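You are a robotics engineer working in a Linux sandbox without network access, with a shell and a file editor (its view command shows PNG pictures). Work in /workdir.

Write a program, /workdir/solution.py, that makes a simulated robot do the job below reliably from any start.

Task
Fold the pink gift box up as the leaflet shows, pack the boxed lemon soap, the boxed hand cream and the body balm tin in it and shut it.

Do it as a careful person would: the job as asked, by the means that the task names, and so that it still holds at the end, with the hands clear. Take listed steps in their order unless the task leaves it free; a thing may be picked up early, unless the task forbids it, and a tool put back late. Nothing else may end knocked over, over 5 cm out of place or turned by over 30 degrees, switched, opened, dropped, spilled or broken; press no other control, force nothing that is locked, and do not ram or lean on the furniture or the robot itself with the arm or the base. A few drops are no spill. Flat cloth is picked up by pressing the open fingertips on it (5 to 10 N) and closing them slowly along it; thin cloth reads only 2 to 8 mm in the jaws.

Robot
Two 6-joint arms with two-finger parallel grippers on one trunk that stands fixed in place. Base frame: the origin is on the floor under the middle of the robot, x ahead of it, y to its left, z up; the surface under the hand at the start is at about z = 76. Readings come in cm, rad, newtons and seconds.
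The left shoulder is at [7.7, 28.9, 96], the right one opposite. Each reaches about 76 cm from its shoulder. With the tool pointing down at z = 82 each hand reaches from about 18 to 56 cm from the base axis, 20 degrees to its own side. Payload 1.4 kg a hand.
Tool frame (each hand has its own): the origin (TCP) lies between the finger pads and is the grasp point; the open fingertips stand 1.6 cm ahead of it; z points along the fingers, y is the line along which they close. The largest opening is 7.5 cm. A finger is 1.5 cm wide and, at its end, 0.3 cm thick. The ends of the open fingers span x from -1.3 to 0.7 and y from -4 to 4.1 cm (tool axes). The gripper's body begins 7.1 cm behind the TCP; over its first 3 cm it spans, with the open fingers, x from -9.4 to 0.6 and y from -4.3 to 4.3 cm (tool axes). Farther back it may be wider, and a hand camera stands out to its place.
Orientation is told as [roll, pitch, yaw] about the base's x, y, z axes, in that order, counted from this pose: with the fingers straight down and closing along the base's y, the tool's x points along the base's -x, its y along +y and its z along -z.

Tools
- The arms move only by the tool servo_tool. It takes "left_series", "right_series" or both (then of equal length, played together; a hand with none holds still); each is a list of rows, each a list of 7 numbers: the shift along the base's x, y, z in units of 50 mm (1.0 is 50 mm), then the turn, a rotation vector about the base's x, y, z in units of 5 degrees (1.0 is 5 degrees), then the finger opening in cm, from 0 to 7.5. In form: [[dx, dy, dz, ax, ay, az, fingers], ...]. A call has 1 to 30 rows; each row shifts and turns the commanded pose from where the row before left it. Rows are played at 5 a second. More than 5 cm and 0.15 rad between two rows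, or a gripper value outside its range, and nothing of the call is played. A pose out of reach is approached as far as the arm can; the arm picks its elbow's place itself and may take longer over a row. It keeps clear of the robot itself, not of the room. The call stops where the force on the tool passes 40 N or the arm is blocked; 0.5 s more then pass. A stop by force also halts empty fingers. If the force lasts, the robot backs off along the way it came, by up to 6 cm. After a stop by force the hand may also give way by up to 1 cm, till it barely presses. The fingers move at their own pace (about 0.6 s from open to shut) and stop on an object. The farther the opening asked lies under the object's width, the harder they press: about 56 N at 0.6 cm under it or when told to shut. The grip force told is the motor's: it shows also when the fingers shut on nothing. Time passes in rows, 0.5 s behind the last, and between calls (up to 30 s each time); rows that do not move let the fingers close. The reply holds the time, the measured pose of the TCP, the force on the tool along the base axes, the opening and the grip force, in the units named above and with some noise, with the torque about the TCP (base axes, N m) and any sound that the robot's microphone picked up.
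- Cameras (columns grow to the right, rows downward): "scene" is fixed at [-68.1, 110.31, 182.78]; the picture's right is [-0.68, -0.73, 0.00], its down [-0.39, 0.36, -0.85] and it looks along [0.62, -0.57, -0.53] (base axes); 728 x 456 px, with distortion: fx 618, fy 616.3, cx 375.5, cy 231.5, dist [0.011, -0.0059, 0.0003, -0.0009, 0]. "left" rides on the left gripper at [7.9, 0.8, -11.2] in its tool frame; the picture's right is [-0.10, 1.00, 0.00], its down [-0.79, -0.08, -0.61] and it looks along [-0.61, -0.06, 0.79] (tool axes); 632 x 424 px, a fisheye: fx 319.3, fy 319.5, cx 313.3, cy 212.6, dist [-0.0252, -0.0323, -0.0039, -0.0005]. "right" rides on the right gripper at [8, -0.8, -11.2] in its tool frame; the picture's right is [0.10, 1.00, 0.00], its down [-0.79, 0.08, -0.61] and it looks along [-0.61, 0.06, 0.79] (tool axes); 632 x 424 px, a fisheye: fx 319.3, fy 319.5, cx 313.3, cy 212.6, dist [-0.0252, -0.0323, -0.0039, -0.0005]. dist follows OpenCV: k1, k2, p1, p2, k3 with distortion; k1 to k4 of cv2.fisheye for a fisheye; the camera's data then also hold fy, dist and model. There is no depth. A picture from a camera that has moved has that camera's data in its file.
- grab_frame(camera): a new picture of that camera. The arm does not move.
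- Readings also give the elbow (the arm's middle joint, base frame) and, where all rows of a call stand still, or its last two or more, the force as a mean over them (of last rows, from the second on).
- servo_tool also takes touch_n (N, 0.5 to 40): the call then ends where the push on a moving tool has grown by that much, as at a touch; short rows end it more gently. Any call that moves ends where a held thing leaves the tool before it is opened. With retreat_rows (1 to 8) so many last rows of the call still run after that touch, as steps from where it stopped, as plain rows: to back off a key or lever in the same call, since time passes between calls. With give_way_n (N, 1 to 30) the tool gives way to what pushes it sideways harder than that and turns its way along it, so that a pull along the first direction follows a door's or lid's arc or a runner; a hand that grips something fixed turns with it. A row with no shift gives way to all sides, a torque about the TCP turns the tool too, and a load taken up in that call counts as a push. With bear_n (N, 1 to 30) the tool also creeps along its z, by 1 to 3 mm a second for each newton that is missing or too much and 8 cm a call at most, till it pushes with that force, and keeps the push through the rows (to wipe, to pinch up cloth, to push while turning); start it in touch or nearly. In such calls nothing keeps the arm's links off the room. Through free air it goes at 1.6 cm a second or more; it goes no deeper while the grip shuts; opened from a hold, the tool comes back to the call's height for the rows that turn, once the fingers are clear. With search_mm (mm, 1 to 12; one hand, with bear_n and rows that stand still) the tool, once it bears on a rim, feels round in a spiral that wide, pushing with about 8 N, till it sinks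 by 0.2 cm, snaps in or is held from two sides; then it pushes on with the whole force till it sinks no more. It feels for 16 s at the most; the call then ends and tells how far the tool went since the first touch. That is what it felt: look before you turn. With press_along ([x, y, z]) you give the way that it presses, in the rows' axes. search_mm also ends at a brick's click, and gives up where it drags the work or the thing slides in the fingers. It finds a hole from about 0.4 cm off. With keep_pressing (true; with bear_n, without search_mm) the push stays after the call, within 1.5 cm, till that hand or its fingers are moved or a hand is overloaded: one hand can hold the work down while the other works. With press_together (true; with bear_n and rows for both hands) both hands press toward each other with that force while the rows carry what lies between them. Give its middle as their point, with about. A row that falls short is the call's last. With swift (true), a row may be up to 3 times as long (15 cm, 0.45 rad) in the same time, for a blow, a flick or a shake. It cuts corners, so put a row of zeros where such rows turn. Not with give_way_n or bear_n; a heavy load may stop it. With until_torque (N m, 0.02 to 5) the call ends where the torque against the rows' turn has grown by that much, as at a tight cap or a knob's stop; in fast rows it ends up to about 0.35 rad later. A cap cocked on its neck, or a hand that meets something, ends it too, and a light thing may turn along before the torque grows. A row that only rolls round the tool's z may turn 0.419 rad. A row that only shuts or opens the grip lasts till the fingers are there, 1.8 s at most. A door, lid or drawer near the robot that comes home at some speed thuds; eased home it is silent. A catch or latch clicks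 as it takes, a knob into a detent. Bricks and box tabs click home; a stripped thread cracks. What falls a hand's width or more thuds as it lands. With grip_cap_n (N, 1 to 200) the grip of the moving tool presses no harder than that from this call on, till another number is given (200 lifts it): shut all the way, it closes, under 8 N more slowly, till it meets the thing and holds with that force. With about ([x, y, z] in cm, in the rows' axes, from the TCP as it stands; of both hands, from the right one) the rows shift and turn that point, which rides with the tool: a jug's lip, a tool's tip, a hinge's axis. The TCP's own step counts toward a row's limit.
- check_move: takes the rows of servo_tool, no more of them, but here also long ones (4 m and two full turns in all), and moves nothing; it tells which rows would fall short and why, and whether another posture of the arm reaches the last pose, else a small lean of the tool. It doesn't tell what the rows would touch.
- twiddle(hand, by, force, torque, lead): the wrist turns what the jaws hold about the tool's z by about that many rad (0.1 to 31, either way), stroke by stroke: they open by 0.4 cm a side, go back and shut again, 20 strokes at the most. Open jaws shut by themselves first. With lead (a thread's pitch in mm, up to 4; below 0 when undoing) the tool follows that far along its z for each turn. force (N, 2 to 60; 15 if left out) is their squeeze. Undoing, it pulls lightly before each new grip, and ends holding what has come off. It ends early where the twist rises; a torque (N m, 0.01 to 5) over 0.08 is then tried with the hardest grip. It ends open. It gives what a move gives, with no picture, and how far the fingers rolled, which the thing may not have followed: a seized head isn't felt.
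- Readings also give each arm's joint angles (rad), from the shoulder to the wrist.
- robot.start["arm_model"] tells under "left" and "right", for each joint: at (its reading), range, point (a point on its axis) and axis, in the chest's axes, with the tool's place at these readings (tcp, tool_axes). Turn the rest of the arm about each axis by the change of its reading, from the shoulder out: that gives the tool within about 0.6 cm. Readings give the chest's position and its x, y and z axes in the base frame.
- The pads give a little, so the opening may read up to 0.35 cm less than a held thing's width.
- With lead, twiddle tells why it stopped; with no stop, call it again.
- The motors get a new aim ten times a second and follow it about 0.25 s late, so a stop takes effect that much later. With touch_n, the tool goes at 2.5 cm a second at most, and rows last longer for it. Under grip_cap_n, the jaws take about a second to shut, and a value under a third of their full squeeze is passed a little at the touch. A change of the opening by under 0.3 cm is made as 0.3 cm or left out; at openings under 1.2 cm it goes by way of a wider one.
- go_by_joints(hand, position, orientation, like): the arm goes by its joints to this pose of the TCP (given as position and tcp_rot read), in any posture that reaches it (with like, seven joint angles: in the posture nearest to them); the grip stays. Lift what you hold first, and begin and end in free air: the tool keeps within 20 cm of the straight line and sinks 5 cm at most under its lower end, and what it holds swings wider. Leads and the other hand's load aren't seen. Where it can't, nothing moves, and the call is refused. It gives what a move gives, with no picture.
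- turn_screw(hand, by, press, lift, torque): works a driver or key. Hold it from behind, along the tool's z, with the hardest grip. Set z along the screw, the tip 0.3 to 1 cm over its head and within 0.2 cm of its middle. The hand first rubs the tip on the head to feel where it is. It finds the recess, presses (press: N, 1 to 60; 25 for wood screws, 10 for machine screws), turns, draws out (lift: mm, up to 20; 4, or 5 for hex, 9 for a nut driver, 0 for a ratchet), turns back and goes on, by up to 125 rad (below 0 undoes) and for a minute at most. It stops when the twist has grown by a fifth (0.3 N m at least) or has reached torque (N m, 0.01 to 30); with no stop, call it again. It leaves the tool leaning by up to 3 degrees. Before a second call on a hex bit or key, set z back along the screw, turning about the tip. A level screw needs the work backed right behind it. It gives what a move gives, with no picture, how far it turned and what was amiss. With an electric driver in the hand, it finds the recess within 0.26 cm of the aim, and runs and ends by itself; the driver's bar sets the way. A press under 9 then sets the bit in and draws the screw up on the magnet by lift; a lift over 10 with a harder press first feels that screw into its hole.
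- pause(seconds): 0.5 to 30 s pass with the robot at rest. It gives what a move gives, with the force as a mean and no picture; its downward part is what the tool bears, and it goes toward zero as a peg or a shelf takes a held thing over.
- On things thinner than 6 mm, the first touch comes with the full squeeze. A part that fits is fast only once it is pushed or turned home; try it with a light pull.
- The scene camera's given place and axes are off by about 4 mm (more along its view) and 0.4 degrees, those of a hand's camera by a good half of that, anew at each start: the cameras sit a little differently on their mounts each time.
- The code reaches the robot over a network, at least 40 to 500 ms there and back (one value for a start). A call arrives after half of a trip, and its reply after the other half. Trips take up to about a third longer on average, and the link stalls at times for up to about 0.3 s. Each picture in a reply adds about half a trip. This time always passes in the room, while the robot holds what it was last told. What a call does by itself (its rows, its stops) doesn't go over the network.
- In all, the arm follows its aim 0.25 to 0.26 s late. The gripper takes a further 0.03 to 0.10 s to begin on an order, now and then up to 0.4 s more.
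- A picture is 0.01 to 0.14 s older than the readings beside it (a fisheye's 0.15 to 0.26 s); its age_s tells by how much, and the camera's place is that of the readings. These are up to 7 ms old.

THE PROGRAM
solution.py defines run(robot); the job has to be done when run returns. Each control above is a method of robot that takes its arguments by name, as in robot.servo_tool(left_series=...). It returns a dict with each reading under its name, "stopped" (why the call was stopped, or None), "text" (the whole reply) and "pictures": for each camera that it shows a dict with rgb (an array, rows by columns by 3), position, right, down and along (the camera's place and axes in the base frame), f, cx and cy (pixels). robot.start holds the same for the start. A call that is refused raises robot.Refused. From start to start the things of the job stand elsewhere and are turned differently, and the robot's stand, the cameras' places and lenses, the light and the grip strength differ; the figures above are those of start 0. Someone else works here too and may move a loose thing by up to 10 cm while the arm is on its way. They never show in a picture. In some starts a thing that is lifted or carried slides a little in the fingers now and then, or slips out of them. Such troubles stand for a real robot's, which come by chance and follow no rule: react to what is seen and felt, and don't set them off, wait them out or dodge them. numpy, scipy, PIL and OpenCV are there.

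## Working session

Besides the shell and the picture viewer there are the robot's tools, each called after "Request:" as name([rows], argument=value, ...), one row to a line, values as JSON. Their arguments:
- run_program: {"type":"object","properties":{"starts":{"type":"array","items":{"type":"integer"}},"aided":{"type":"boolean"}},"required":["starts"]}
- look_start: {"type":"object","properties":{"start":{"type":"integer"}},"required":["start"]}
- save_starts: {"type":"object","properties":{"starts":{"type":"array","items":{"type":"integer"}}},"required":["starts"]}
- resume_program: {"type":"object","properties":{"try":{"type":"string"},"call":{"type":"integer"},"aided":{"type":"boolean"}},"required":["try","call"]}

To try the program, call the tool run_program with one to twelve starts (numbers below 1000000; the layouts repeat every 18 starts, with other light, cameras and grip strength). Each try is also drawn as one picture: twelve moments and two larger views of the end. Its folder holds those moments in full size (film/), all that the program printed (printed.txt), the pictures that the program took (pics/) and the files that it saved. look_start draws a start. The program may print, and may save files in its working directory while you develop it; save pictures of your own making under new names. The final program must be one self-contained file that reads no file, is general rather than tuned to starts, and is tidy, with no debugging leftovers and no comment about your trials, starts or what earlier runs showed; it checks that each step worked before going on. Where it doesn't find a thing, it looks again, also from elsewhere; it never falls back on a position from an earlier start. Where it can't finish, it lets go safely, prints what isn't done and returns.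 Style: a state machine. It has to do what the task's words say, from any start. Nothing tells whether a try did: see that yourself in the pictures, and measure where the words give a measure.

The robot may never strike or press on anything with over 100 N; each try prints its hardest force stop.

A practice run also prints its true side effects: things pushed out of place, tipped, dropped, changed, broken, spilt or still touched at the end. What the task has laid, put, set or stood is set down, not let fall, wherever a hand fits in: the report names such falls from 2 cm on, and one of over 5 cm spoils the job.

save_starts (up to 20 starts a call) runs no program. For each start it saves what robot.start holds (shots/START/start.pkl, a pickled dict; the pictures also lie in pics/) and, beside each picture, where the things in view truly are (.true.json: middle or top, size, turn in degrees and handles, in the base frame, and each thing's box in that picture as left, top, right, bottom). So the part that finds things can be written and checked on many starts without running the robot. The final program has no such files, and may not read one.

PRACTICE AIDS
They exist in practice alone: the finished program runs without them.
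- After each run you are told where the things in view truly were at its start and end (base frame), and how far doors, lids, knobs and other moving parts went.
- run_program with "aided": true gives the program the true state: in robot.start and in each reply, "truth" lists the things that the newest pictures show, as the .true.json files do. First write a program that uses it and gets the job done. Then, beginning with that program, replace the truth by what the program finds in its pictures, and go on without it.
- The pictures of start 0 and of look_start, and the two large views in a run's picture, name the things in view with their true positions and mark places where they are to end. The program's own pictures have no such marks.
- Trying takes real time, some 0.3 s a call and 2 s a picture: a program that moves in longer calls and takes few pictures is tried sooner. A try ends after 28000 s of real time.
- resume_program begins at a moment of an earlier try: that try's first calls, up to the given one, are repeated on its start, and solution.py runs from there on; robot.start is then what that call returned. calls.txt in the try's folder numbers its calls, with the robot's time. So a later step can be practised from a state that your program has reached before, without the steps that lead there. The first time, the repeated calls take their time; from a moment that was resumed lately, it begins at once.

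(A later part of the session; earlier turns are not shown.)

```bash
cd /workdir; wc -l src/*.py; cat src/a_geom.py src/b_box.py
```

```text
   189 src/a_geom.py
   198 src/b_box.py
   266 src/c_vision.py
   109 src/c_world.py
   400 src/d_robot.py
   352 src/e_fold.py
   155 src/f_lid.py
   136 src/g_pack.py
   405 src/h_job.py
  2210 total
"""Fold the pink gift box as its leaflet shows, pack the three toiletries and shut the lid.

Lengths are in cm. The box's own axes are u (away from the robot), v (to the box's front)
and z (up from the table). A hand's place is the point between its fingertips.
"""
import collections
import copy
import enum
import functools
import itertools
import re
from typing import NamedTuple

import cv2
import numpy as np
from scipy.ndimage import map_coordinates
from scipy.optimize import least_squares
from scipy.spatial.distance import cdist
from scipy.spatial.transform import Rotation

rad, deg, norm = np.radians, np.degrees, np.linalg.norm
U, V, UP = np.eye(3)
ZERO = np.zeros(3)
TABLE = 76.0
LEFT, RIGHT = HANDS = ('left', 'right')
SCENE = 'scene'
SIDE = {LEFT: 1., RIGHT: -1.}
OTHER = {LEFT: RIGHT, RIGHT: LEFT}


class Setback(Exception):
    """A step did not go as it should have."""


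# ---------------------------------------------------------------- geometry

def vec(*values):
    return np.array(values, float)


def unit(v):
    return v / (norm(v, axis=-1, keepdims=True) + 1e-12)


def turn(rotvec):
    return cv2.Rodrigues(np.asarray(rotvec, float))[0]


def rotvec(R):
    return Rotation.from_matrix(R).as_rotvec()


def rx(a):
    c, s = np.cos(a), np.sin(a)
    return np.array([[1, 0, 0], [0, c, -s], [0, s, c]])


def ry(a):
    c, s = np.cos(a), np.sin(a)
    return np.array([[c, 0, s], [0, 1, 0], [-s, 0, c]])


def rz(a):
    c, s = np.cos(a), np.sin(a)
    return np.array([[c, -s, 0], [s, c, 0], [0, 0, 1]])


def wrap(a):
    return (a + np.pi) % (2 * np.pi) - np.pi


def polar(first, second, degrees):
    """The direction that is turned from the first one toward the second."""
    return np.cos(rad(degrees)) * first + np.sin(rad(degrees)) * second


def balls(points, radius):
    return np.c_[points, np.full(len(points), radius)]


def grid(*axes):
    return np.array(list(itertools.product(*axes)), float)


def segment_distance(points, a, b):
    t = np.clip((points - a) @ (b - a) / ((b - a) @ (b - a)), 0, 1)
    return norm(points - a - t[:, None] * (b - a), axis=1)


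# ---------------------------------------------------------------- the arms' build

DOWN = np.diag([-1., 1, -1])
TIP = vec(0, 0, 1.66)
LIMITS = np.array([[-2.583, 3.019], [-1.536, 2.059], [0.035, 3.054],
                   [-1.536, 1.536], [0.035, 3.107], [-2.059, 2.059]])
STIFFNESS = vec(80, 80, 80, 10, 10, 10)
SHOULDER = {LEFT: vec(6, 30), RIGHT: vec(6, -30)}
UPPER_ARM, FOREARM, FOREARM_KINK = 26.4, np.hypot(24.5, 6), np.arctan2(6, 24.5)
PLATE = np.array([(-10, -42, 80), (16.4, 42, 85)])
LINK_WEIGHTS = vec(1.4, 1, .45, .4, .65) * 9.81


def hand(yaw=0, lean_u=0, lean_v=0):
    """Tool axes: fingers down, turned by yaw, then tipped toward +v and +u (degrees)."""
    return ry(-rad(lean_u)) @ rx(rad(lean_v)) @ rz(rad(yaw)) @ DOWN


def forward(h, q, shift=ZERO):
    """Fingertips, tool axes, and each joint's place and axis, for joint angles q."""
    s = SIDE[h]
    base, Ra = vec(*SHOULDER[h], 96) + shift, rz(-s * q[0])
    shoulder, Rb = base + 2 * Ra[:, 0], Ra @ ry(q[1])
    elbow, Rc = shoulder + UPPER_ARM * Rb[:, 2], Rb @ ry(q[2] - np.pi / 2)
    wrist, Rd = elbow + Rc @ vec(24.5, 0, 6), Rc @ ry(q[3] - np.pi / 2)
    palm, Re = wrist - 7.4 * Rd[:, 2], Rd @ rx(s * (q[4] - np.pi / 2))
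    R = Re @ rz(s * q[5]) @ DOWN
    places = np.array([base, shoulder, elbow, wrist, palm, palm])
    axes = np.array([-s * UP, Ra[:, 1], Ra[:, 1], Ra[:, 1], s * Rd[:, 0], s * Re[:, 2]])
    return palm + R @ (vec(4.4, 0, 16.63) + TIP), R, places, axes


def inverse(h, tip, R):
    """Joint angles for a pose, and the margin (rad) to the nearest limit; below 0 is out of reach."""
    s = SIDE[h]
    palm = tip - R @ (vec(4.4, 0, 16.63) + TIP) - vec(*SHOULDER[h], 96)
    azimuth = np.arctan2(palm[1], palm[0])
    z = rz(-azimuth) @ R[:, 2]
    sideways, pitch = np.arcsin(np.clip(z[1], -1, 1)), np.arctan2(-z[0], -z[2])
    out, up = np.hypot(palm[0], palm[1]) - 2 + 7.4 * np.sin(pitch), palm[2] + 7.4 * np.cos(pitch)
    span = np.hypot(out, up)
    bend = np.arccos(np.clip((span ** 2 - UPPER_ARM ** 2 - FOREARM ** 2) / (2 * UPPER_ARM * FOREARM), -1, 1))
    q1 = np.arctan2(out, up) - np.arctan2(FOREARM * np.sin(bend), UPPER_ARM + FOREARM * np.cos(bend))
    q2 = bend + FOREARM_KINK
    roll = (rz(azimuth) @ ry(pitch) @ rx(sideways)).T @ R @ DOWN
    q = vec(-s * azimuth, q1, q2, wrap(pitch + np.pi - q1 - q2), np.pi / 2 + s * sideways,
            s * np.arctan2(roll[1, 0], roll[0, 0]))
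    return q, min(joint_margin(q), (UPPER_ARM + FOREARM - span) / 10)


def joint_margin(q):
    return min((q - LIMITS[:, 0]).min(), (LIMITS[:, 1] - q).min())


def gravity_torque(h, q):
    _, R, P, axes = forward(h, q)
    middles = np.vstack([(P[1:4] + P[2:5]) / 2, P[4] + 3 * R[:, 2], P[4] + 8 * R[:, 2] + R[:, 0]])
    torque = np.zeros(6)
    for i in range(1, 6):
        lever = LINK_WEIGHTS[i - 1:] @ (middles[i - 1:] - P[i]) / 100
        torque[i] = lever[0] * axes[i, 1] - lever[1] * axes[i, 0]
    return torque


def hand_distance(points, opening):
    """Signed distance of points (tool axes, from the fingertips) to the fingers, body and camera."""
    def solid(*faces):
        faces = np.array(faces)
        return norm(np.maximum(faces, 0), axis=0) + np.minimum(faces.max(0), 0)

    top = np.maximum
    x, wide, back = points[..., 0], np.abs(points[..., 1]), -points[..., 2]
    y = wide - opening / 2
    return np.min([
        solid(top(-back, back - 3), top(x - .67 - .06 * back, (-.54 - .73 * back - x) / 1.24),
              top(-y, y - .27 - .13 * back)),
        solid(top(3 - back, back - 8), top(x - 1, top((2.37 - 1.7 * back - x) / 1.97, -9.2 - x)),
              top(-y, top((y + .6 - .42 * back) / 1.08, y - 2.3))),
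        solid(top(7.6 - back, back - 10.8), top(x - .7, -9.4 - x), wide - 4.4),
        solid(top(10 - back, back - 22), np.hypot(x + 4.4, wide) - 3.3),
        solid(top(11.3 - back, back - 17), top(x - 10.8, -x), wide - 2.6)], axis=0)


def hand_corners(opening):
    """Corners of the hand's outline, in tool axes from the fingertips."""
    rings = ((0, (-.54, .67), opening / 2 + .27), (3, (-2.8, .9), opening / 2 + .66),
             (7, (-9.3, 1), opening / 2 + 2.3), (10.8, (-9.4, .7), 4.4),
             (11.3, (6, 10.8), 2.6), (17, (-7.7, 3, 10.8), 2.6))
    return np.array([(x, s * y, -back) for back, xs, y in rings for x in xs for s in (-1, 1)])


def arm_balls(frame, opening):
    """Balls (x, y, z, radius) that roughly cover an arm and its hand."""
    tip, R, P, _ = frame
    links = [balls(np.linspace(a, b, 8), 4.) for a, b in zip(P[1:4], P[2:5])]
    fingers = [(x, s * (opening / 2 + y), z, r) for s in (-1, 1)
               for x, y, z, r in ((0, 0, -.7, 1), (-.8, 0, -2.7, 1.9), (-1.3, .3, -5, 2.6), (-4.5, .3, -6, 2.6))]
    parts = np.array(fingers + [(x, y, -9, 3.3) for x in (-1.8, -6.8) for y in (-2.2, 2.2)]
                     + [(-4.4, 0, -14, 4), (3, 0, -15, 2), (8.5, 0, -13.5, 3)])
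    return np.vstack(links + [np.c_[parts[:, :3] @ R.T + tip, parts[:, 3]]])


# ---------------------------------------------------------------- the box

HALF_CARD = 0.135
SIDE_CREASE, WALL_CREASE, EAR_CREASE, WING_CREASE = 9.15, 8.68, 8.35, 8.7
SIDE_HEIGHT, WALL, WALL_TOP, INNER_WALL, LID = 5.14, 5.12, 0.7, 4.9, 16.27
FAR, NEAR, FRONT, BACK = 1, -1, 1, -1


def side_name(su):
    return ('far' if su == FAR else 'near') + ' side'


def ear_name(su, sv):
    return ('far' if su == FAR else 'near') + (' front' if sv == FRONT else ' back') + ' ear'


def wing_name(su):
    return ('far' if su == FAR else 'near') + ' wing'


def blank_panels():
    """name: (parent, a point of its crease, the way out from the crease, outline) on the flat blank."""
    def mirrored(*half):
        return np.array(half + tuple((-u, v) for u, v in half[::-1]))

    panels = {
        'base': (None, ZERO, V, mirrored((9.15, -8.68), (9.15, 8.68))),
        'front wall': ('base', 8.68 * V, V, mirrored((9.33, 8.68), (9.33, 13.78))),
        'wall top': ('front wall', 13.78 * V, V, mirrored((8.9, 13.78), (8.9, 14.48))),
        'inner wall': ('wall top', 14.48 * V, V, mirrored((8.9, 14.48), (8.63, 19.38))),
        'back wall': ('base', -8.68 * V, -V, mirrored((9.17, -13.83), (9.17, -8.68))),
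        'lid': ('back wall', -13.83 * V, -V, mirrored((8.7, -30.1), (8.7, -13.83))),
        'flap': ('lid', -30.1 * V, -V, mirrored((7.03, -34.3), (8.24, -30.1)))}
    side = np.array([(9.15, -8.35), (14.29, -8.35), (14.29, 8.35), (9.15, 8.35)])
    ear = np.array([(9.5, 8.35), (14.12, 8.35), (14.12, 12.2), (13.1, 14.28), (9.5, 14.28)])
    wing = np.array([(8.7, -14.5), (10.33, -15.15), (11.85, -16.87), (13, -19.2), (13, -27.78), (8.7, -29.43)])
    for su in (FAR, NEAR):
        panels[side_name(su)] = ('base', SIDE_CREASE * su * U, su * U, side * [su, 1])
        for sv in (FRONT, BACK):
            panels[ear_name(su, sv)] = (side_name(su), EAR_CREASE * sv * V, sv * V, ear * [su, sv])
        panels[wing_name(su)] = ('lid', WING_CREASE * su * U, su * U, wing * [su, 1])
    return panels


class Blank:
    """The die-cut card: its panels, and points sampled over their faces and along their rims."""

    def __init__(self):
        self.panels = blank_panels()
        self.names = list(self.panels)
        count = len(self.names)
        self.parent = [p and self.names.index(p) for p, *_ in self.panels.values()]
        self.crease = np.array([p[1] for p in self.panels.values()])
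        self.axis = np.cross([p[2] for p in self.panels.values()], UP)
        self.carried = np.eye(count)
        for i in range(1, count):
            self.carried[i] += self.carried[self.parent[i]]
        self.sides = np.zeros((count, 6, 3))
        rims = []
        for i, (*_, outline) in enumerate(self.panels.values()):
            for k, (a, b) in enumerate(zip(outline, np.roll(outline, -1, 0))):
                length, along = norm(b - a), unit(b - a)
                out = vec(along[1], -along[0])
                out *= np.sign(out @ (a - outline.mean(0)))
                self.sides[i, k] = *out, -out @ a
                rims += [(i, *(a + t * along), 0, *out, 0) for t in np.arange(.45, length - .3, .55)]
        rims = np.array(rims)
        rims = rims[(rims[:, 2] < 19) | (np.abs(np.abs(rims[:, 1]) - 5) > 2)]  # not at the two tabs
        self.rim_panel, self.rim, self.rim_out = rims[:, 0].astype(int), rims[:, 1:4], rims[:, 4:]
        self.rim_cut = ~self.covering(self.rim + .05 * self.rim_out).any(1)
        spots = grid(np.arange(-14, 14.1, 1.4), np.arange(-34, 19.5, 1.4), [0])
        inside, self.face_panel = np.nonzero(self.covering(spots))
        self.face = spots[inside]

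    def covering(self, points):
        """Which panels cover each point of the flat blank."""
        return (np.einsum('pkj,nj->npk', self.sides[..., :2], points[:, :2]) + self.sides[..., 2] <= 0).all(2)


BLANK = Blank()
BOX_SIZE = 3 + len(BLANK.names)
FRONT_EDGE = (WALL_CREASE + HALF_CARD) * V


def crease_index(name):
    return 3 + BLANK.names.index(name)


class Box:
    """The box for one state: x, y, its turn, the tilt of its base and the angle of each crease."""

    def __init__(self, state):
        self.state = state[:BOX_SIZE].copy()
        self.place, self.axes = np.r_[state[:2], TABLE], rz(state[2])

    def __getitem__(self, name):
        return deg(self.state[crease_index(name)])

    def moved(self, pose):
        return Box(np.r_[pose, self.state[3:]])

    def world(self, points):
        return self.place + np.asarray(points, float) @ self.axes.T

    def local(self, points):
        return (points - self.place) @ self.axes

    def frames(self):
        """Each panel's turn and shift from the flat blank to the robot's base frame."""
        R, t = [self.axes @ rx(-rad(self['base']))], [self.world(tilted(self['base'], HALF_CARD * UP))]
        for i, angle in enumerate(self.state[4:], 1):
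            fold, up = turn(angle * BLANK.axis[i]), BLANK.parent[i]
            R.append(R[up] @ fold)
            t.append(t[up] + R[up] @ (BLANK.crease[i] - fold @ BLANK.crease[i]))
        return np.array(R), np.array(t)

    def surface(self, rims=False):
        """Points on the card."""
        points, panel = BLANK.face, BLANK.face_panel
        if rims:
            points, panel = np.vstack([points, BLANK.rim[::2]]), np.r_[panel, BLANK.rim_panel[::2]]
        R, t = self.frames()
        return np.einsum('nij,nj->ni', R[panel], points) + t[panel]


def tilted(degrees, point):
    """A point of the box when that is tipped up about its lower front edge."""
    return FRONT_EDGE + rx(-rad(degrees)) @ (point - FRONT_EDGE)


def first_hits(frames, origin, points):
    """Where the ray from the origin through each point meets each panel (1 is at the point)."""
    R, t = frames
    start = np.einsum('pji,pj->pi', R, origin - t)
    ray = np.einsum('pji,nj->npi', R, points - origin)
    reach = -start[:, 2] / np.where(np.abs(ray[..., 2]) < 1e-9, 1e-9, ray[..., 2])
    spot = start[:, :2] + reach[..., None] * ray[..., :2]
    inside = (np.einsum('pkj,npj->npk', BLANK.sides[..., :2], spot) + BLANK.sides[..., 2] <= .02).all(2)
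    return np.where(inside & (reach > 0), reach, np.inf)


# ---------------------------------------------------------------- what is believed

# An arm's errors: each joint's offset, its flex under load and its play, the camera's seat, the arm's shift.
OFFSET, FLEX, PLAY, SEAT, SHIFT = slice(0, 6), slice(6, 12), slice(12, 18), slice(18, 24), slice(24, 27)
ARM_MEAN = np.r_[np.zeros(6), rad([0, .05, .06, .5, .5, .5]), np.zeros(15)]
ARM_SPREAD = np.r_[rad([.5, .5, .5, 2.5, 2.2, 2.7]), rad([.02, .04, .07, .3, .3, .2]), rad([.2, .12, .12, .2, .2, .2]),
                   .22, .2, .25, rad([.22, .22, .22]), .3, .3, .3]
PART = {LEFT: BOX_SIZE + np.arange(27), RIGHT: BOX_SIZE + 27 + np.arange(27)}
POSE = np.arange(3)


class Belief:
    """One Gaussian over the box's state and the errors of both arms."""

    def __init__(self):
        self.state = np.r_[np.zeros(BOX_SIZE), ARM_MEAN, ARM_MEAN]
        root = np.diag(np.r_[3, 3, .1, np.full(BOX_SIZE - 3, .002), ARM_SPREAD, ARM_SPREAD])
        for part in PART.values():  # the wrist's offsets turn the hand but hardly move its fingertips
            root[part[0]] += .38 * root[part[4]]
            root[part[SHIFT][0]] += 24 * root[part[3]]
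        self.cov = root @ root.T

    @property
    def box(self):
        return Box(self.state)

    def spread(self, name):
        return deg(np.sqrt(self.cov[crease_index(name), crease_index(name)]))

    def reset(self, index, value, spread):
        self.state[index] = value
        self.cov[index], self.cov[:, index] = 0, 0
        self.cov[index, index] = np.square(spread)

    def measure(self, index, value, cov):
        gain = self.cov[:, index] @ np.linalg.inv(self.cov[np.ix_(index, index)] + cov)
        self.state, self.cov = self.state + gain @ (value - self.state[index]), self.cov - gain @ self.cov[index]

    def expect(self, name, angle=None, spread=2.):
        """Say at what angle a crease should now stand, and how sure that is (degrees)."""
        self.reset(crease_index(name), rad(self.box[name] if angle is None else angle), rad(spread))

    def loosen(self, shift=.6, degrees=2., creases=1.):
        """The box has been handled and may have given way by so much."""
        bent = np.abs(self.state[3:BOX_SIZE]) > rad(2)
        index = np.arange(BOX_SIZE)
        self.cov[index, index] += np.r_[shift, shift, rad(degrees), rad(creases) * (bent + .1)] ** 2

    def fade(self, h, kept):
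        """An arm has moved, so less is known of its play."""
        index = PART[h][PLAY]
        self.state[index] *= kept
        self.cov[index] *= kept
        self.cov[:, index] *= kept
        self.cov[index, index] += (1 - kept ** 2) * ARM_SPREAD[PLAY] ** 2
```

```bash
cd /workdir; cat src/d_robot.py
```

```text
# ---------------------------------------------------------------- the robot

OPEN, SHUT, FULL_GRIP = 7.5, 0., 200.
PLATE_RIM = grid([PLATE[1, 0]], range(-42, 43), np.linspace(*PLATE[:, 2], 5))
TRUNK = np.array([(x, y, z, .8) for x, z in ((16.4, 80), (16.4, 82.5), (16.4, 85), (13, 85), (9, 85))
                  for y in range(-42, 43, 2)] + [(-4.5, 0, z, 3) for z in range(86, 140, 3)])
JOINT_TRAVEL = vec(35, 35, 30, 22, 20, 8)
NO_GIVE, MOST_GIVE = np.zeros(6), rad([5, 7, 6, 13, 13, 13])
PARKING = (((24, 21, 96), 0, 0, 0), ((32, 38, 97), 0, 0, 0), ((36, 46, 97), -40, 20, -10), ((22, 30, 99), 0, 0, 0))


class Goal(NamedTuple):
    """A pose of the hand in the box's axes, the load that it is to exert there, and its opening."""
    at: np.ndarray
    R: np.ndarray
    force: np.ndarray = ZERO
    torque: np.ndarray = ZERO
    opening: float = None


class Arm:
    """One arm. Its joints are soft: the order leads the joints by the give that makes a force."""

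    def __init__(self, bot, name):
        self.bot, self.name = bot, name
        start = bot.robot.start
        self.take(start)
        self.order, self.give, self.anchor = self.joints, NO_GIVE, self.joints
        self.opening, self.cap, self.least_margin = OPEN, FULL_GRIP, 0.
        self.hold, self.load = None, np.zeros((0, 3))
        (tip, R, *_), (position, axes) = forward(name, self.joints), camera_pose(start['pictures'][name])
        self.seat = R.T @ (position - tip), R.T @ axes

    def take(self, reply):
        R = Rotation.from_euler('xyz', reply[self.name + '_tcp_rot']).as_matrix() @ DOWN
        self.joints = inverse(self.name, reply[self.name + '_position'] + R @ TIP, R)[0]
        self.width, self.force = reply[self.name + '_grip_width'], np.array(reply[self.name + '_contact_force'])

    @property
    def errors(self):
        return self.bot.belief.state[PART[self.name]]

    def frame(self, links):
        return forward(self.name, links, self.errors[SHIFT])

    def reach(self, tip, R):
        return inverse(self.name, tip - self.errors[SHIFT], R)

    def balls(self):
        return arm_balls(self.frame(self.links()), self.opening)

    def error(self, q, give, errors=None):
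        """How far the links stand from the motors' readings."""
        e = self.errors if errors is None else errors
        return e[OFFSET] + e[PLAY] + e[FLEX] * (gravity_torque(self.name, q) - STIFFNESS * give)

    def links(self):
        return self.joints + self.error(self.joints, self.order - self.joints)

    def aimed_links(self):
        return self.order - self.give + self.error(self.order - self.give, self.give)

    def order_for(self, links, give):
        order = links - self.error(links - self.error(links, give), give) + give
        if joint_margin(order) < .01:
            raise Setback(f'the {self.name} arm is at the end of a joint')
        return order

    def pose(self, pad=ZERO):
        """Where a spot of the hand is, and the hand's axes, in the box's axes."""
        box, (tip, R, *_) = self.bot.box, self.frame(self.links())
        return box.local(tip + R @ pad), box.axes.T @ R

    def where(self, pad=ZERO):
        return self.pose(pad)[0]

    def solve(self, at, R, pad=ZERO, box=None):
        """Link angles and their margin for a pose in the box's axes."""
        box = box or self.bot.box
        return self.reach(box.world(at - R @ pad), box.axes @ R)

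    def way(self, goals, pad=ZERO, speed=1.5, spin=.1, give=None, opening=None):
        """Rows of (order, give, opening) that take a spot of the hand straight from goal to goal."""
        box, rows = self.bot.box, []
        tip, R, *_ = self.frame(self.aimed_links())
        at, R, held = box.local(tip + R @ pad), box.axes.T @ R, self.give
        opening = self.opening if opening is None else opening
        for goal in goals:
            _, _, places, axes = self.frame(self.solve(goal.at, goal.R, pad, box)[0])
            load = np.cross(axes, box.world(goal.at) - places) / 100 @ box.axes @ goal.force + axes @ box.axes @ goal.torque
            wanted = load / STIFFNESS if give is None else give
            swing, wide = rotvec(goal.R @ R.T), opening if goal.opening is None else goal.opening
            count = int(max(norm(goal.at - at) / speed, norm(swing) / spin + norm(wanted - held) / .04)) + 1
            for t in np.arange(1, count + 1) / count:
                links, margin = self.solve(at + t * (goal.at - at), turn(t * swing) @ R, pad, box)
                if margin < self.least_margin:
                    raise Setback(f'a place is out of the {self.name} arm\'s reach')
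                part = held + t * (wanted - held)
                rows.append((self.order_for(links, part), part, opening + t * (wide - opening)))
            at, R, held, opening = goal.at, goal.R, wanted, wide
        return rows

    def move(self, *goals, cap=None, **manner):
        self.bot.play({self: self.way(goals, **manner)}, **self.limit(cap))

    def present_give(self):
        give = self.order - self.joints
        return give / max(1, np.abs(give / MOST_GIVE).max())

    def follow(self, *goals, pad=ZERO, speed=.7, tolerance=.2, repeats=3):
        """Go from goal to goal, each time making up for what the hand fell short by."""
        for i, goal in enumerate(goals + goals[-1:] * repeats):
            if i >= len(goals) and norm(self.where(pad) - goal.at) < tolerance:
                break
            self.move(goal, pad=pad, speed=speed, give=self.present_give())

    def limit(self, cap):
        """Options that cap the fingers' force; a cap stays until it is changed."""
        options, self.cap = {} if cap in (None, self.cap) else {'grip_cap_n': cap}, cap or self.cap
        return options

    def grip(self, opening, cap=FULL_GRIP, rows=4):
        self.bot.play({self: [(self.order, self.give, opening)] * rows}, **self.limit(cap))

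    def holds_card(self):
        return .1 < self.width < .6

    def carries(self):
        """Whether the fingers are meant to be shut hard on something."""
        return len(self.load) > 0 or self.opening == SHUT and self.cap == FULL_GRIP

    def rise(self, height, opening=None):
        (at, R), self.hold = self.pose(), None
        if at[2] < height:
            self.move(Goal(vec(*at[:2], height), R, opening=opening), speed=2.5)

    def fade(self, q):
        self.bot.belief.fade(self.name, min(.97, np.exp(-norm(q - self.anchor) / 1.2)))
        self.anchor = q

    def gap(self, q, opening, things):
        """The least gap between the arm and these balls."""
        (tip, R, P, _), middles, radii = self.frame(q), things[:, :3], things[:, 3]
        near = norm(middles - tip, axis=1) < 32
        close = (middles[near] - tip) @ R
        return min((hand_distance(close, opening) - radii[near]).min(initial=9),
                   (cdist(self.load, close) - radii[near]).min(initial=9),
                   (segment_distance(middles, P[2], P[3]) - radii).min() - 3.5,
                   (segment_distance(middles, P[3], P[4]) - radii).min() - 4)

    def plate_gap(self):
        """The gap that the robot reckons between its own plate and the hand, which it takes to be where it is ordered."""
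        tip, R, *_ = forward(self.name, self.order)
        return hand_distance((PLATE_RIM[norm(PLATE_RIM - tip, axis=1) < 22] - tip) @ R, self.opening).min(initial=9)

    def room(self, q, opening, things):
        """The least gap between the arm and these balls, the table and its own shoulder."""
        tip, R, P, _ = self.frame(q)
        corners = hand_corners(opening) @ R.T + tip
        return min(self.gap(q, opening, things), corners[:, 2].min() - TABLE,
                   segment_distance(corners, P[0] - 12 * UP, P[1]).min() - 6,
                   segment_distance(corners, P[1], P[2]).min() - 4)

    def route(self, start, end, opening, floor):
        """Postures from start to end between which the arm keeps clear of everything."""
        things, chance = self.bot.obstacles(self), np.random.default_rng(0)
        ends = [(q, self.room(q, opening, things)) for q in (start, end)]

        def free(a, b):
            for q in chance.permutation(np.linspace(a, b, int(np.abs(b - a) @ JOINT_TRAVEL / 2) + 2)):
                needed = min(2, *(gap - .3 + .1 * np.abs(q - at) @ JOINT_TRAVEL for at, gap in ends))
                if self.room(q, opening, things) < needed or self.frame(q)[0][2] < TABLE + floor:
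                    return False
            return True

        for attempt in range(2000):
            count = 0 if attempt == 0 else 1 + attempt % 2 * (attempt > 60)
            detour = [np.clip(start + t * (end - start) + chance.normal(0, min(.1 + attempt * .003, .6), 6),
                              LIMITS[:, 0] + .15, LIMITS[:, 1] - .15) for t in np.sort(chance.random(count))]
            postures = [start, *detour, end]
            if all(free(a, b) for a, b in zip(postures, postures[1:])):
                return postures
        raise Setback(f'the {self.name} arm finds no free way')

    def fly_to(self, links, opening=None, floor=0.):
        """Go through free air to a posture, with the fingertips at least so far above the table."""
        opening, self.hold = self.opening if opening is None else opening, None
        self.fade(links)
        postures = self.route(self.aimed_links(), links, max(opening, self.width), floor)
        rows = []
        for a, b in zip(postures, postures[1:]):
            count = int(max(np.abs(b - a) @ JOINT_TRAVEL / 4, np.abs(b - a).max() / .14)) + 1
            rows += [(self.order_for(q, NO_GIVE), NO_GIVE, opening) for q in np.linspace(a, b, count + 1)[1:]]
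        self.bot.play({self: rows})

    def fly(self, at, R, pad=ZERO, opening=None, floor=0.):
        links, margin = self.solve(at, R, pad)
        if margin < self.least_margin + .01:
            raise Setback(f'a place is out of the {self.name} arm\'s reach')
        self.fly_to(links, opening, floor)

    def park(self):
        """Go out of the way of the box and of the other arm."""
        s, things = SIDE[self.name], self.bot.obstacles(self)
        places = [self.reach(vec(x, s * y, z), hand(s * yaw, lean_u, s * lean_v))[0]
                  for (x, y, z), yaw, lean_u, lean_v in PARKING[self.name == RIGHT:]]
        best = max(places, key=lambda q: min(self.room(q, OPEN, things), 3.5))
        if np.abs(best - self.links()).max() > .15:
            self.rise(9.5 if self.hold else 2)
            self.fly_to(best)

    def glance(self, *guesses):
        return self.bot.look(self.bot.view(self.name), *guesses)

    def inspect(self, name, *guesses):
        """Measure the angle of a panel that has just been worked on."""
        fit = self.glance(*guesses)
        if fit and not fit.shows(name):
            self.bot.doubted = name
            raise Setback(f'the {name} is not seen')

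    def hover(self, at, R, pad=ZERO, opening=None):
        """Fly to where a piece of work begins, and make sure that the box is still in its place."""
        self.fly(at, R, pad, opening)
        before, fit = self.bot.box.place, self.glance()
        if fit and (norm(self.bot.box.place - before) > 2.5 or fit.expected[0] > 50 and fit.share < .35):
            raise Setback('the box is not where it was')

    def camera_at(self, q, give, errors):
        tip, R, *_ = forward(self.name, q + self.error(q, give, errors), errors[SHIFT])
        return tip + R @ (self.seat[0] + errors[SEAT][:3]), R @ turn(errors[SEAT][3:]) @ self.seat[1]


class Bot:
    """Both arms, the cameras and what is believed about the box and the things around it."""

    def __init__(self, robot):
        self.robot, self.belief, self.heard = robot, Belief(), ''
        self.left, self.right = self.arms = Arm(self, LEFT), Arm(self, RIGHT)
        self.gains = {camera: white_balance(picture) for camera, picture in robot.start['pictures'].items()}
        self.things, self.caution, self.doubted = {}, .4, None

    @property
    def box(self):
        return self.belief.box

    def arm(self, name):
        return self.left if name == LEFT else self.right

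    def other(self, arm):
        return self.arm(OTHER[arm.name])

    def fixtures(self):
        return np.vstack([TRUNK, *self.things.values()])

    def obstacles(self, arm):
        card = self.box.surface(rims=True)
        return np.vstack([balls(card[card[:, 2] > TABLE + .6], .15), self.fixtures(), self.other(arm).balls()])

    def play(self, ways, **options):
        """Play each arm's rows, those of two arms stretched to the same length."""
        length, rows = max(map(len, ways.values())), {arm: [(arm.order, arm.give, arm.opening)] for arm in ways}
        for i in range(1, length + 1):
            targets = {arm: way[-(-i * len(way) // length) - 1] for arm, way in ways.items()}
            steps = [tool_step(arm.name, rows[arm][-1][0], target[0]) for arm, target in targets.items()]
            count = int(max(max(norm(shift) / 4.5, norm(swing) / .135) for shift, swing in steps)) + 1
            for arm, (order, give, opening) in targets.items():
                rows[arm] += [(q, give, opening) for q in np.linspace(rows[arm][-1][0], order, count + 1)[1:]]
        for i in range(0, max(map(len, rows.values())) - 1, 30):
            series = {arm.name + '_series': servo_rows(arm.name, own[i:i + 31]) for arm, own in rows.items()}
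            reply = self.robot.servo_tool(**series, **options)
            loss = re.search(r'row (\d+) \((\w+) hand\): the held thing left', reply['stopped'] or '')
            done = i + (int(loss[1]) if loss else 30)
            for arm, own in rows.items():
                arm.order, arm.give, arm.opening = own[:done + 1][-1]
            if loss and not self.arm(loss[2]).carries():
                rest = {arm: rows.get(arm, [])[done:] or [(arm.order, arm.give, arm.opening)] for arm in self.arms}
                self.take(reply)
                return self.play(rest)
            if self.take(reply):
                raise Setback(reply['stopped'] or 'an arm fell short of its place')

    def take(self, reply):
        """Take in a reply, and tell whether the robot has dropped an arm's order."""
        for arm in self.arms:
            arm.take(reply)
        self.heard += ' '.join(line for line in reply['text'].splitlines() if line.startswith('heard'))
        self.caution += .4 * ("would meet the robot's body" in reply['text'] and self.caution < 1.5)
        short = [arm for arm in self.arms if reply['stopped'] or f'{arm.name} hand out of reach' in reply['text']]
        for arm in short:
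            arm.order, arm.give = arm.joints, NO_GIVE
        return bool(short)

    def wait(self, seconds):
        self.take(self.robot.pause(seconds=seconds))

    def view(self, camera, picture=None):
        picture = picture or self.robot.grab_frame(camera=camera)['pictures'][camera]
        hiding = np.vstack([arm.balls() for arm in self.arms if arm.name != camera])
        if camera == SCENE:
            return View(camera, picture, self.gains[camera], hiding)
        arm, (position, axes) = self.arm(camera), camera_pose(picture)
        R = axes @ arm.seat[1].T
        q = inverse(camera, position - R @ arm.seat[0], R)[0]
        arm.fade(q)
        view = View(camera, picture, self.gains[camera], hiding, functools.partial(arm.camera_at, q, arm.order - q))
        view.place(self.belief.state)
        view.blank_out(*arm.frame(q + arm.error(q, arm.order - q))[:2], arm.width)
        return view

    def look(self, view, *guesses):
        """Update the belief from a view, trying it also with each guess at crease angles."""
        priors = [copy.deepcopy(self.belief) for _ in range(1 + len(guesses))]
        for prior, guess in zip(priors[1:], guesses):
            for name, angle in guess.items():
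                prior.expect(name, angle, 8)
        fit = max((Fit(view, prior) for prior in priors), key=lambda f: f.score)
        if fit.share < .75:
            view.place(self.belief.state)
            pose = self.seek([view], self.belief.state[POSE], (12, 12, rad(24)))
            for prior in priors:
                prior.reset(POSE, pose, (2, 2, .1))
            moved = max((Fit(view, prior) for prior in priors), key=lambda f: f.score)
            fit = moved if moved.score > fit.score + 25 else fit
        if fit.sound:
            self.belief = fit.belief
        view.place(self.belief.state)
        return fit

    def can(self, routine, pose, slack):
        """Whether the arms would have room for a routine with the box at some pose."""
        try:
            routine(Rehearsal(self, pose, slack))
        except Setback:
            return False
        return True

    def seek(self, views, around, spans):
        points = self.box.local(self.box.surface())
        return search(views, points, np.ones(len(points)), around, spans)[0]


class StandIn(Arm):
    """An arm in a rehearsal: it goes straight from goal to goal."""

    def __init__(self, bot, arm):
        self.__dict__.update(arm.__dict__, bot=bot, least_margin=.06 + .06 * bot.slack, hold=None)

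    def way(self, goals, pad=ZERO, opening=None, **_):
        return super().way(goals, pad, speed=99, spin=9, opening=opening)

    def follow(self, *goals, pad=ZERO, **_):
        self.move(*goals, pad=pad)

    def fly_to(self, links, opening=None, floor=0.):
        self.bot.play({self: [(self.order_for(links, NO_GIVE), NO_GIVE, self.opening if opening is None else opening)]})

    def rise(self, height, opening=None):
        self.hold = None

    def glance(self, *guesses):
        return None

    def park(self):
        pass


class Rehearsal(Bot):
    """Goes through moves in thought, with the box at some pose, and raises Setback where room is short."""

    def __init__(self, bot, pose, slack):
        self.belief, self.slack, self.heard = copy.deepcopy(bot.belief), slack, ''
        self.belief.state[POSE] = pose
        self.left, self.right = self.arms = [StandIn(self, arm) for arm in bot.arms]
        self.things, self.fixed, self.caution = bot.things, bot.fixtures(), bot.caution

    def play(self, ways, **options):
        for arm, way in ways.items():
            for arm.order, arm.give, arm.opening in way:
                arm.joints, arm.width = arm.order - arm.give, max(arm.opening, .2)
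                if (joint_margin(arm.order) < arm.least_margin - .04 or arm.plate_gap() < self.slack + self.caution
                        or arm.gap(arm.links(), arm.opening, self.fixed) < self.slack):
                    raise Setback(f'the {arm.name} arm has no room')

    def wait(self, seconds):
        pass


def tool_step(h, a, b):
    """The shift of the tool centre point and the turn of the hand between two postures."""
    (tip_a, R_a, *_), (tip_b, R_b, *_) = forward(h, a), forward(h, b)
    return tip_b - tip_a - (R_b - R_a) @ TIP, rotvec(R_b @ R_a.T)


def servo_rows(h, rows):
    """What servo_tool takes to lead a hand on from the first of these rows of (order, give, opening)."""
    steps = [(*tool_step(h, a[0], b[0]), b[2]) for a, b in zip(rows, rows[1:])]
    return [np.r_[shift / 5, deg(swing) / 5, opening].tolist() for shift, swing, opening in steps]
```

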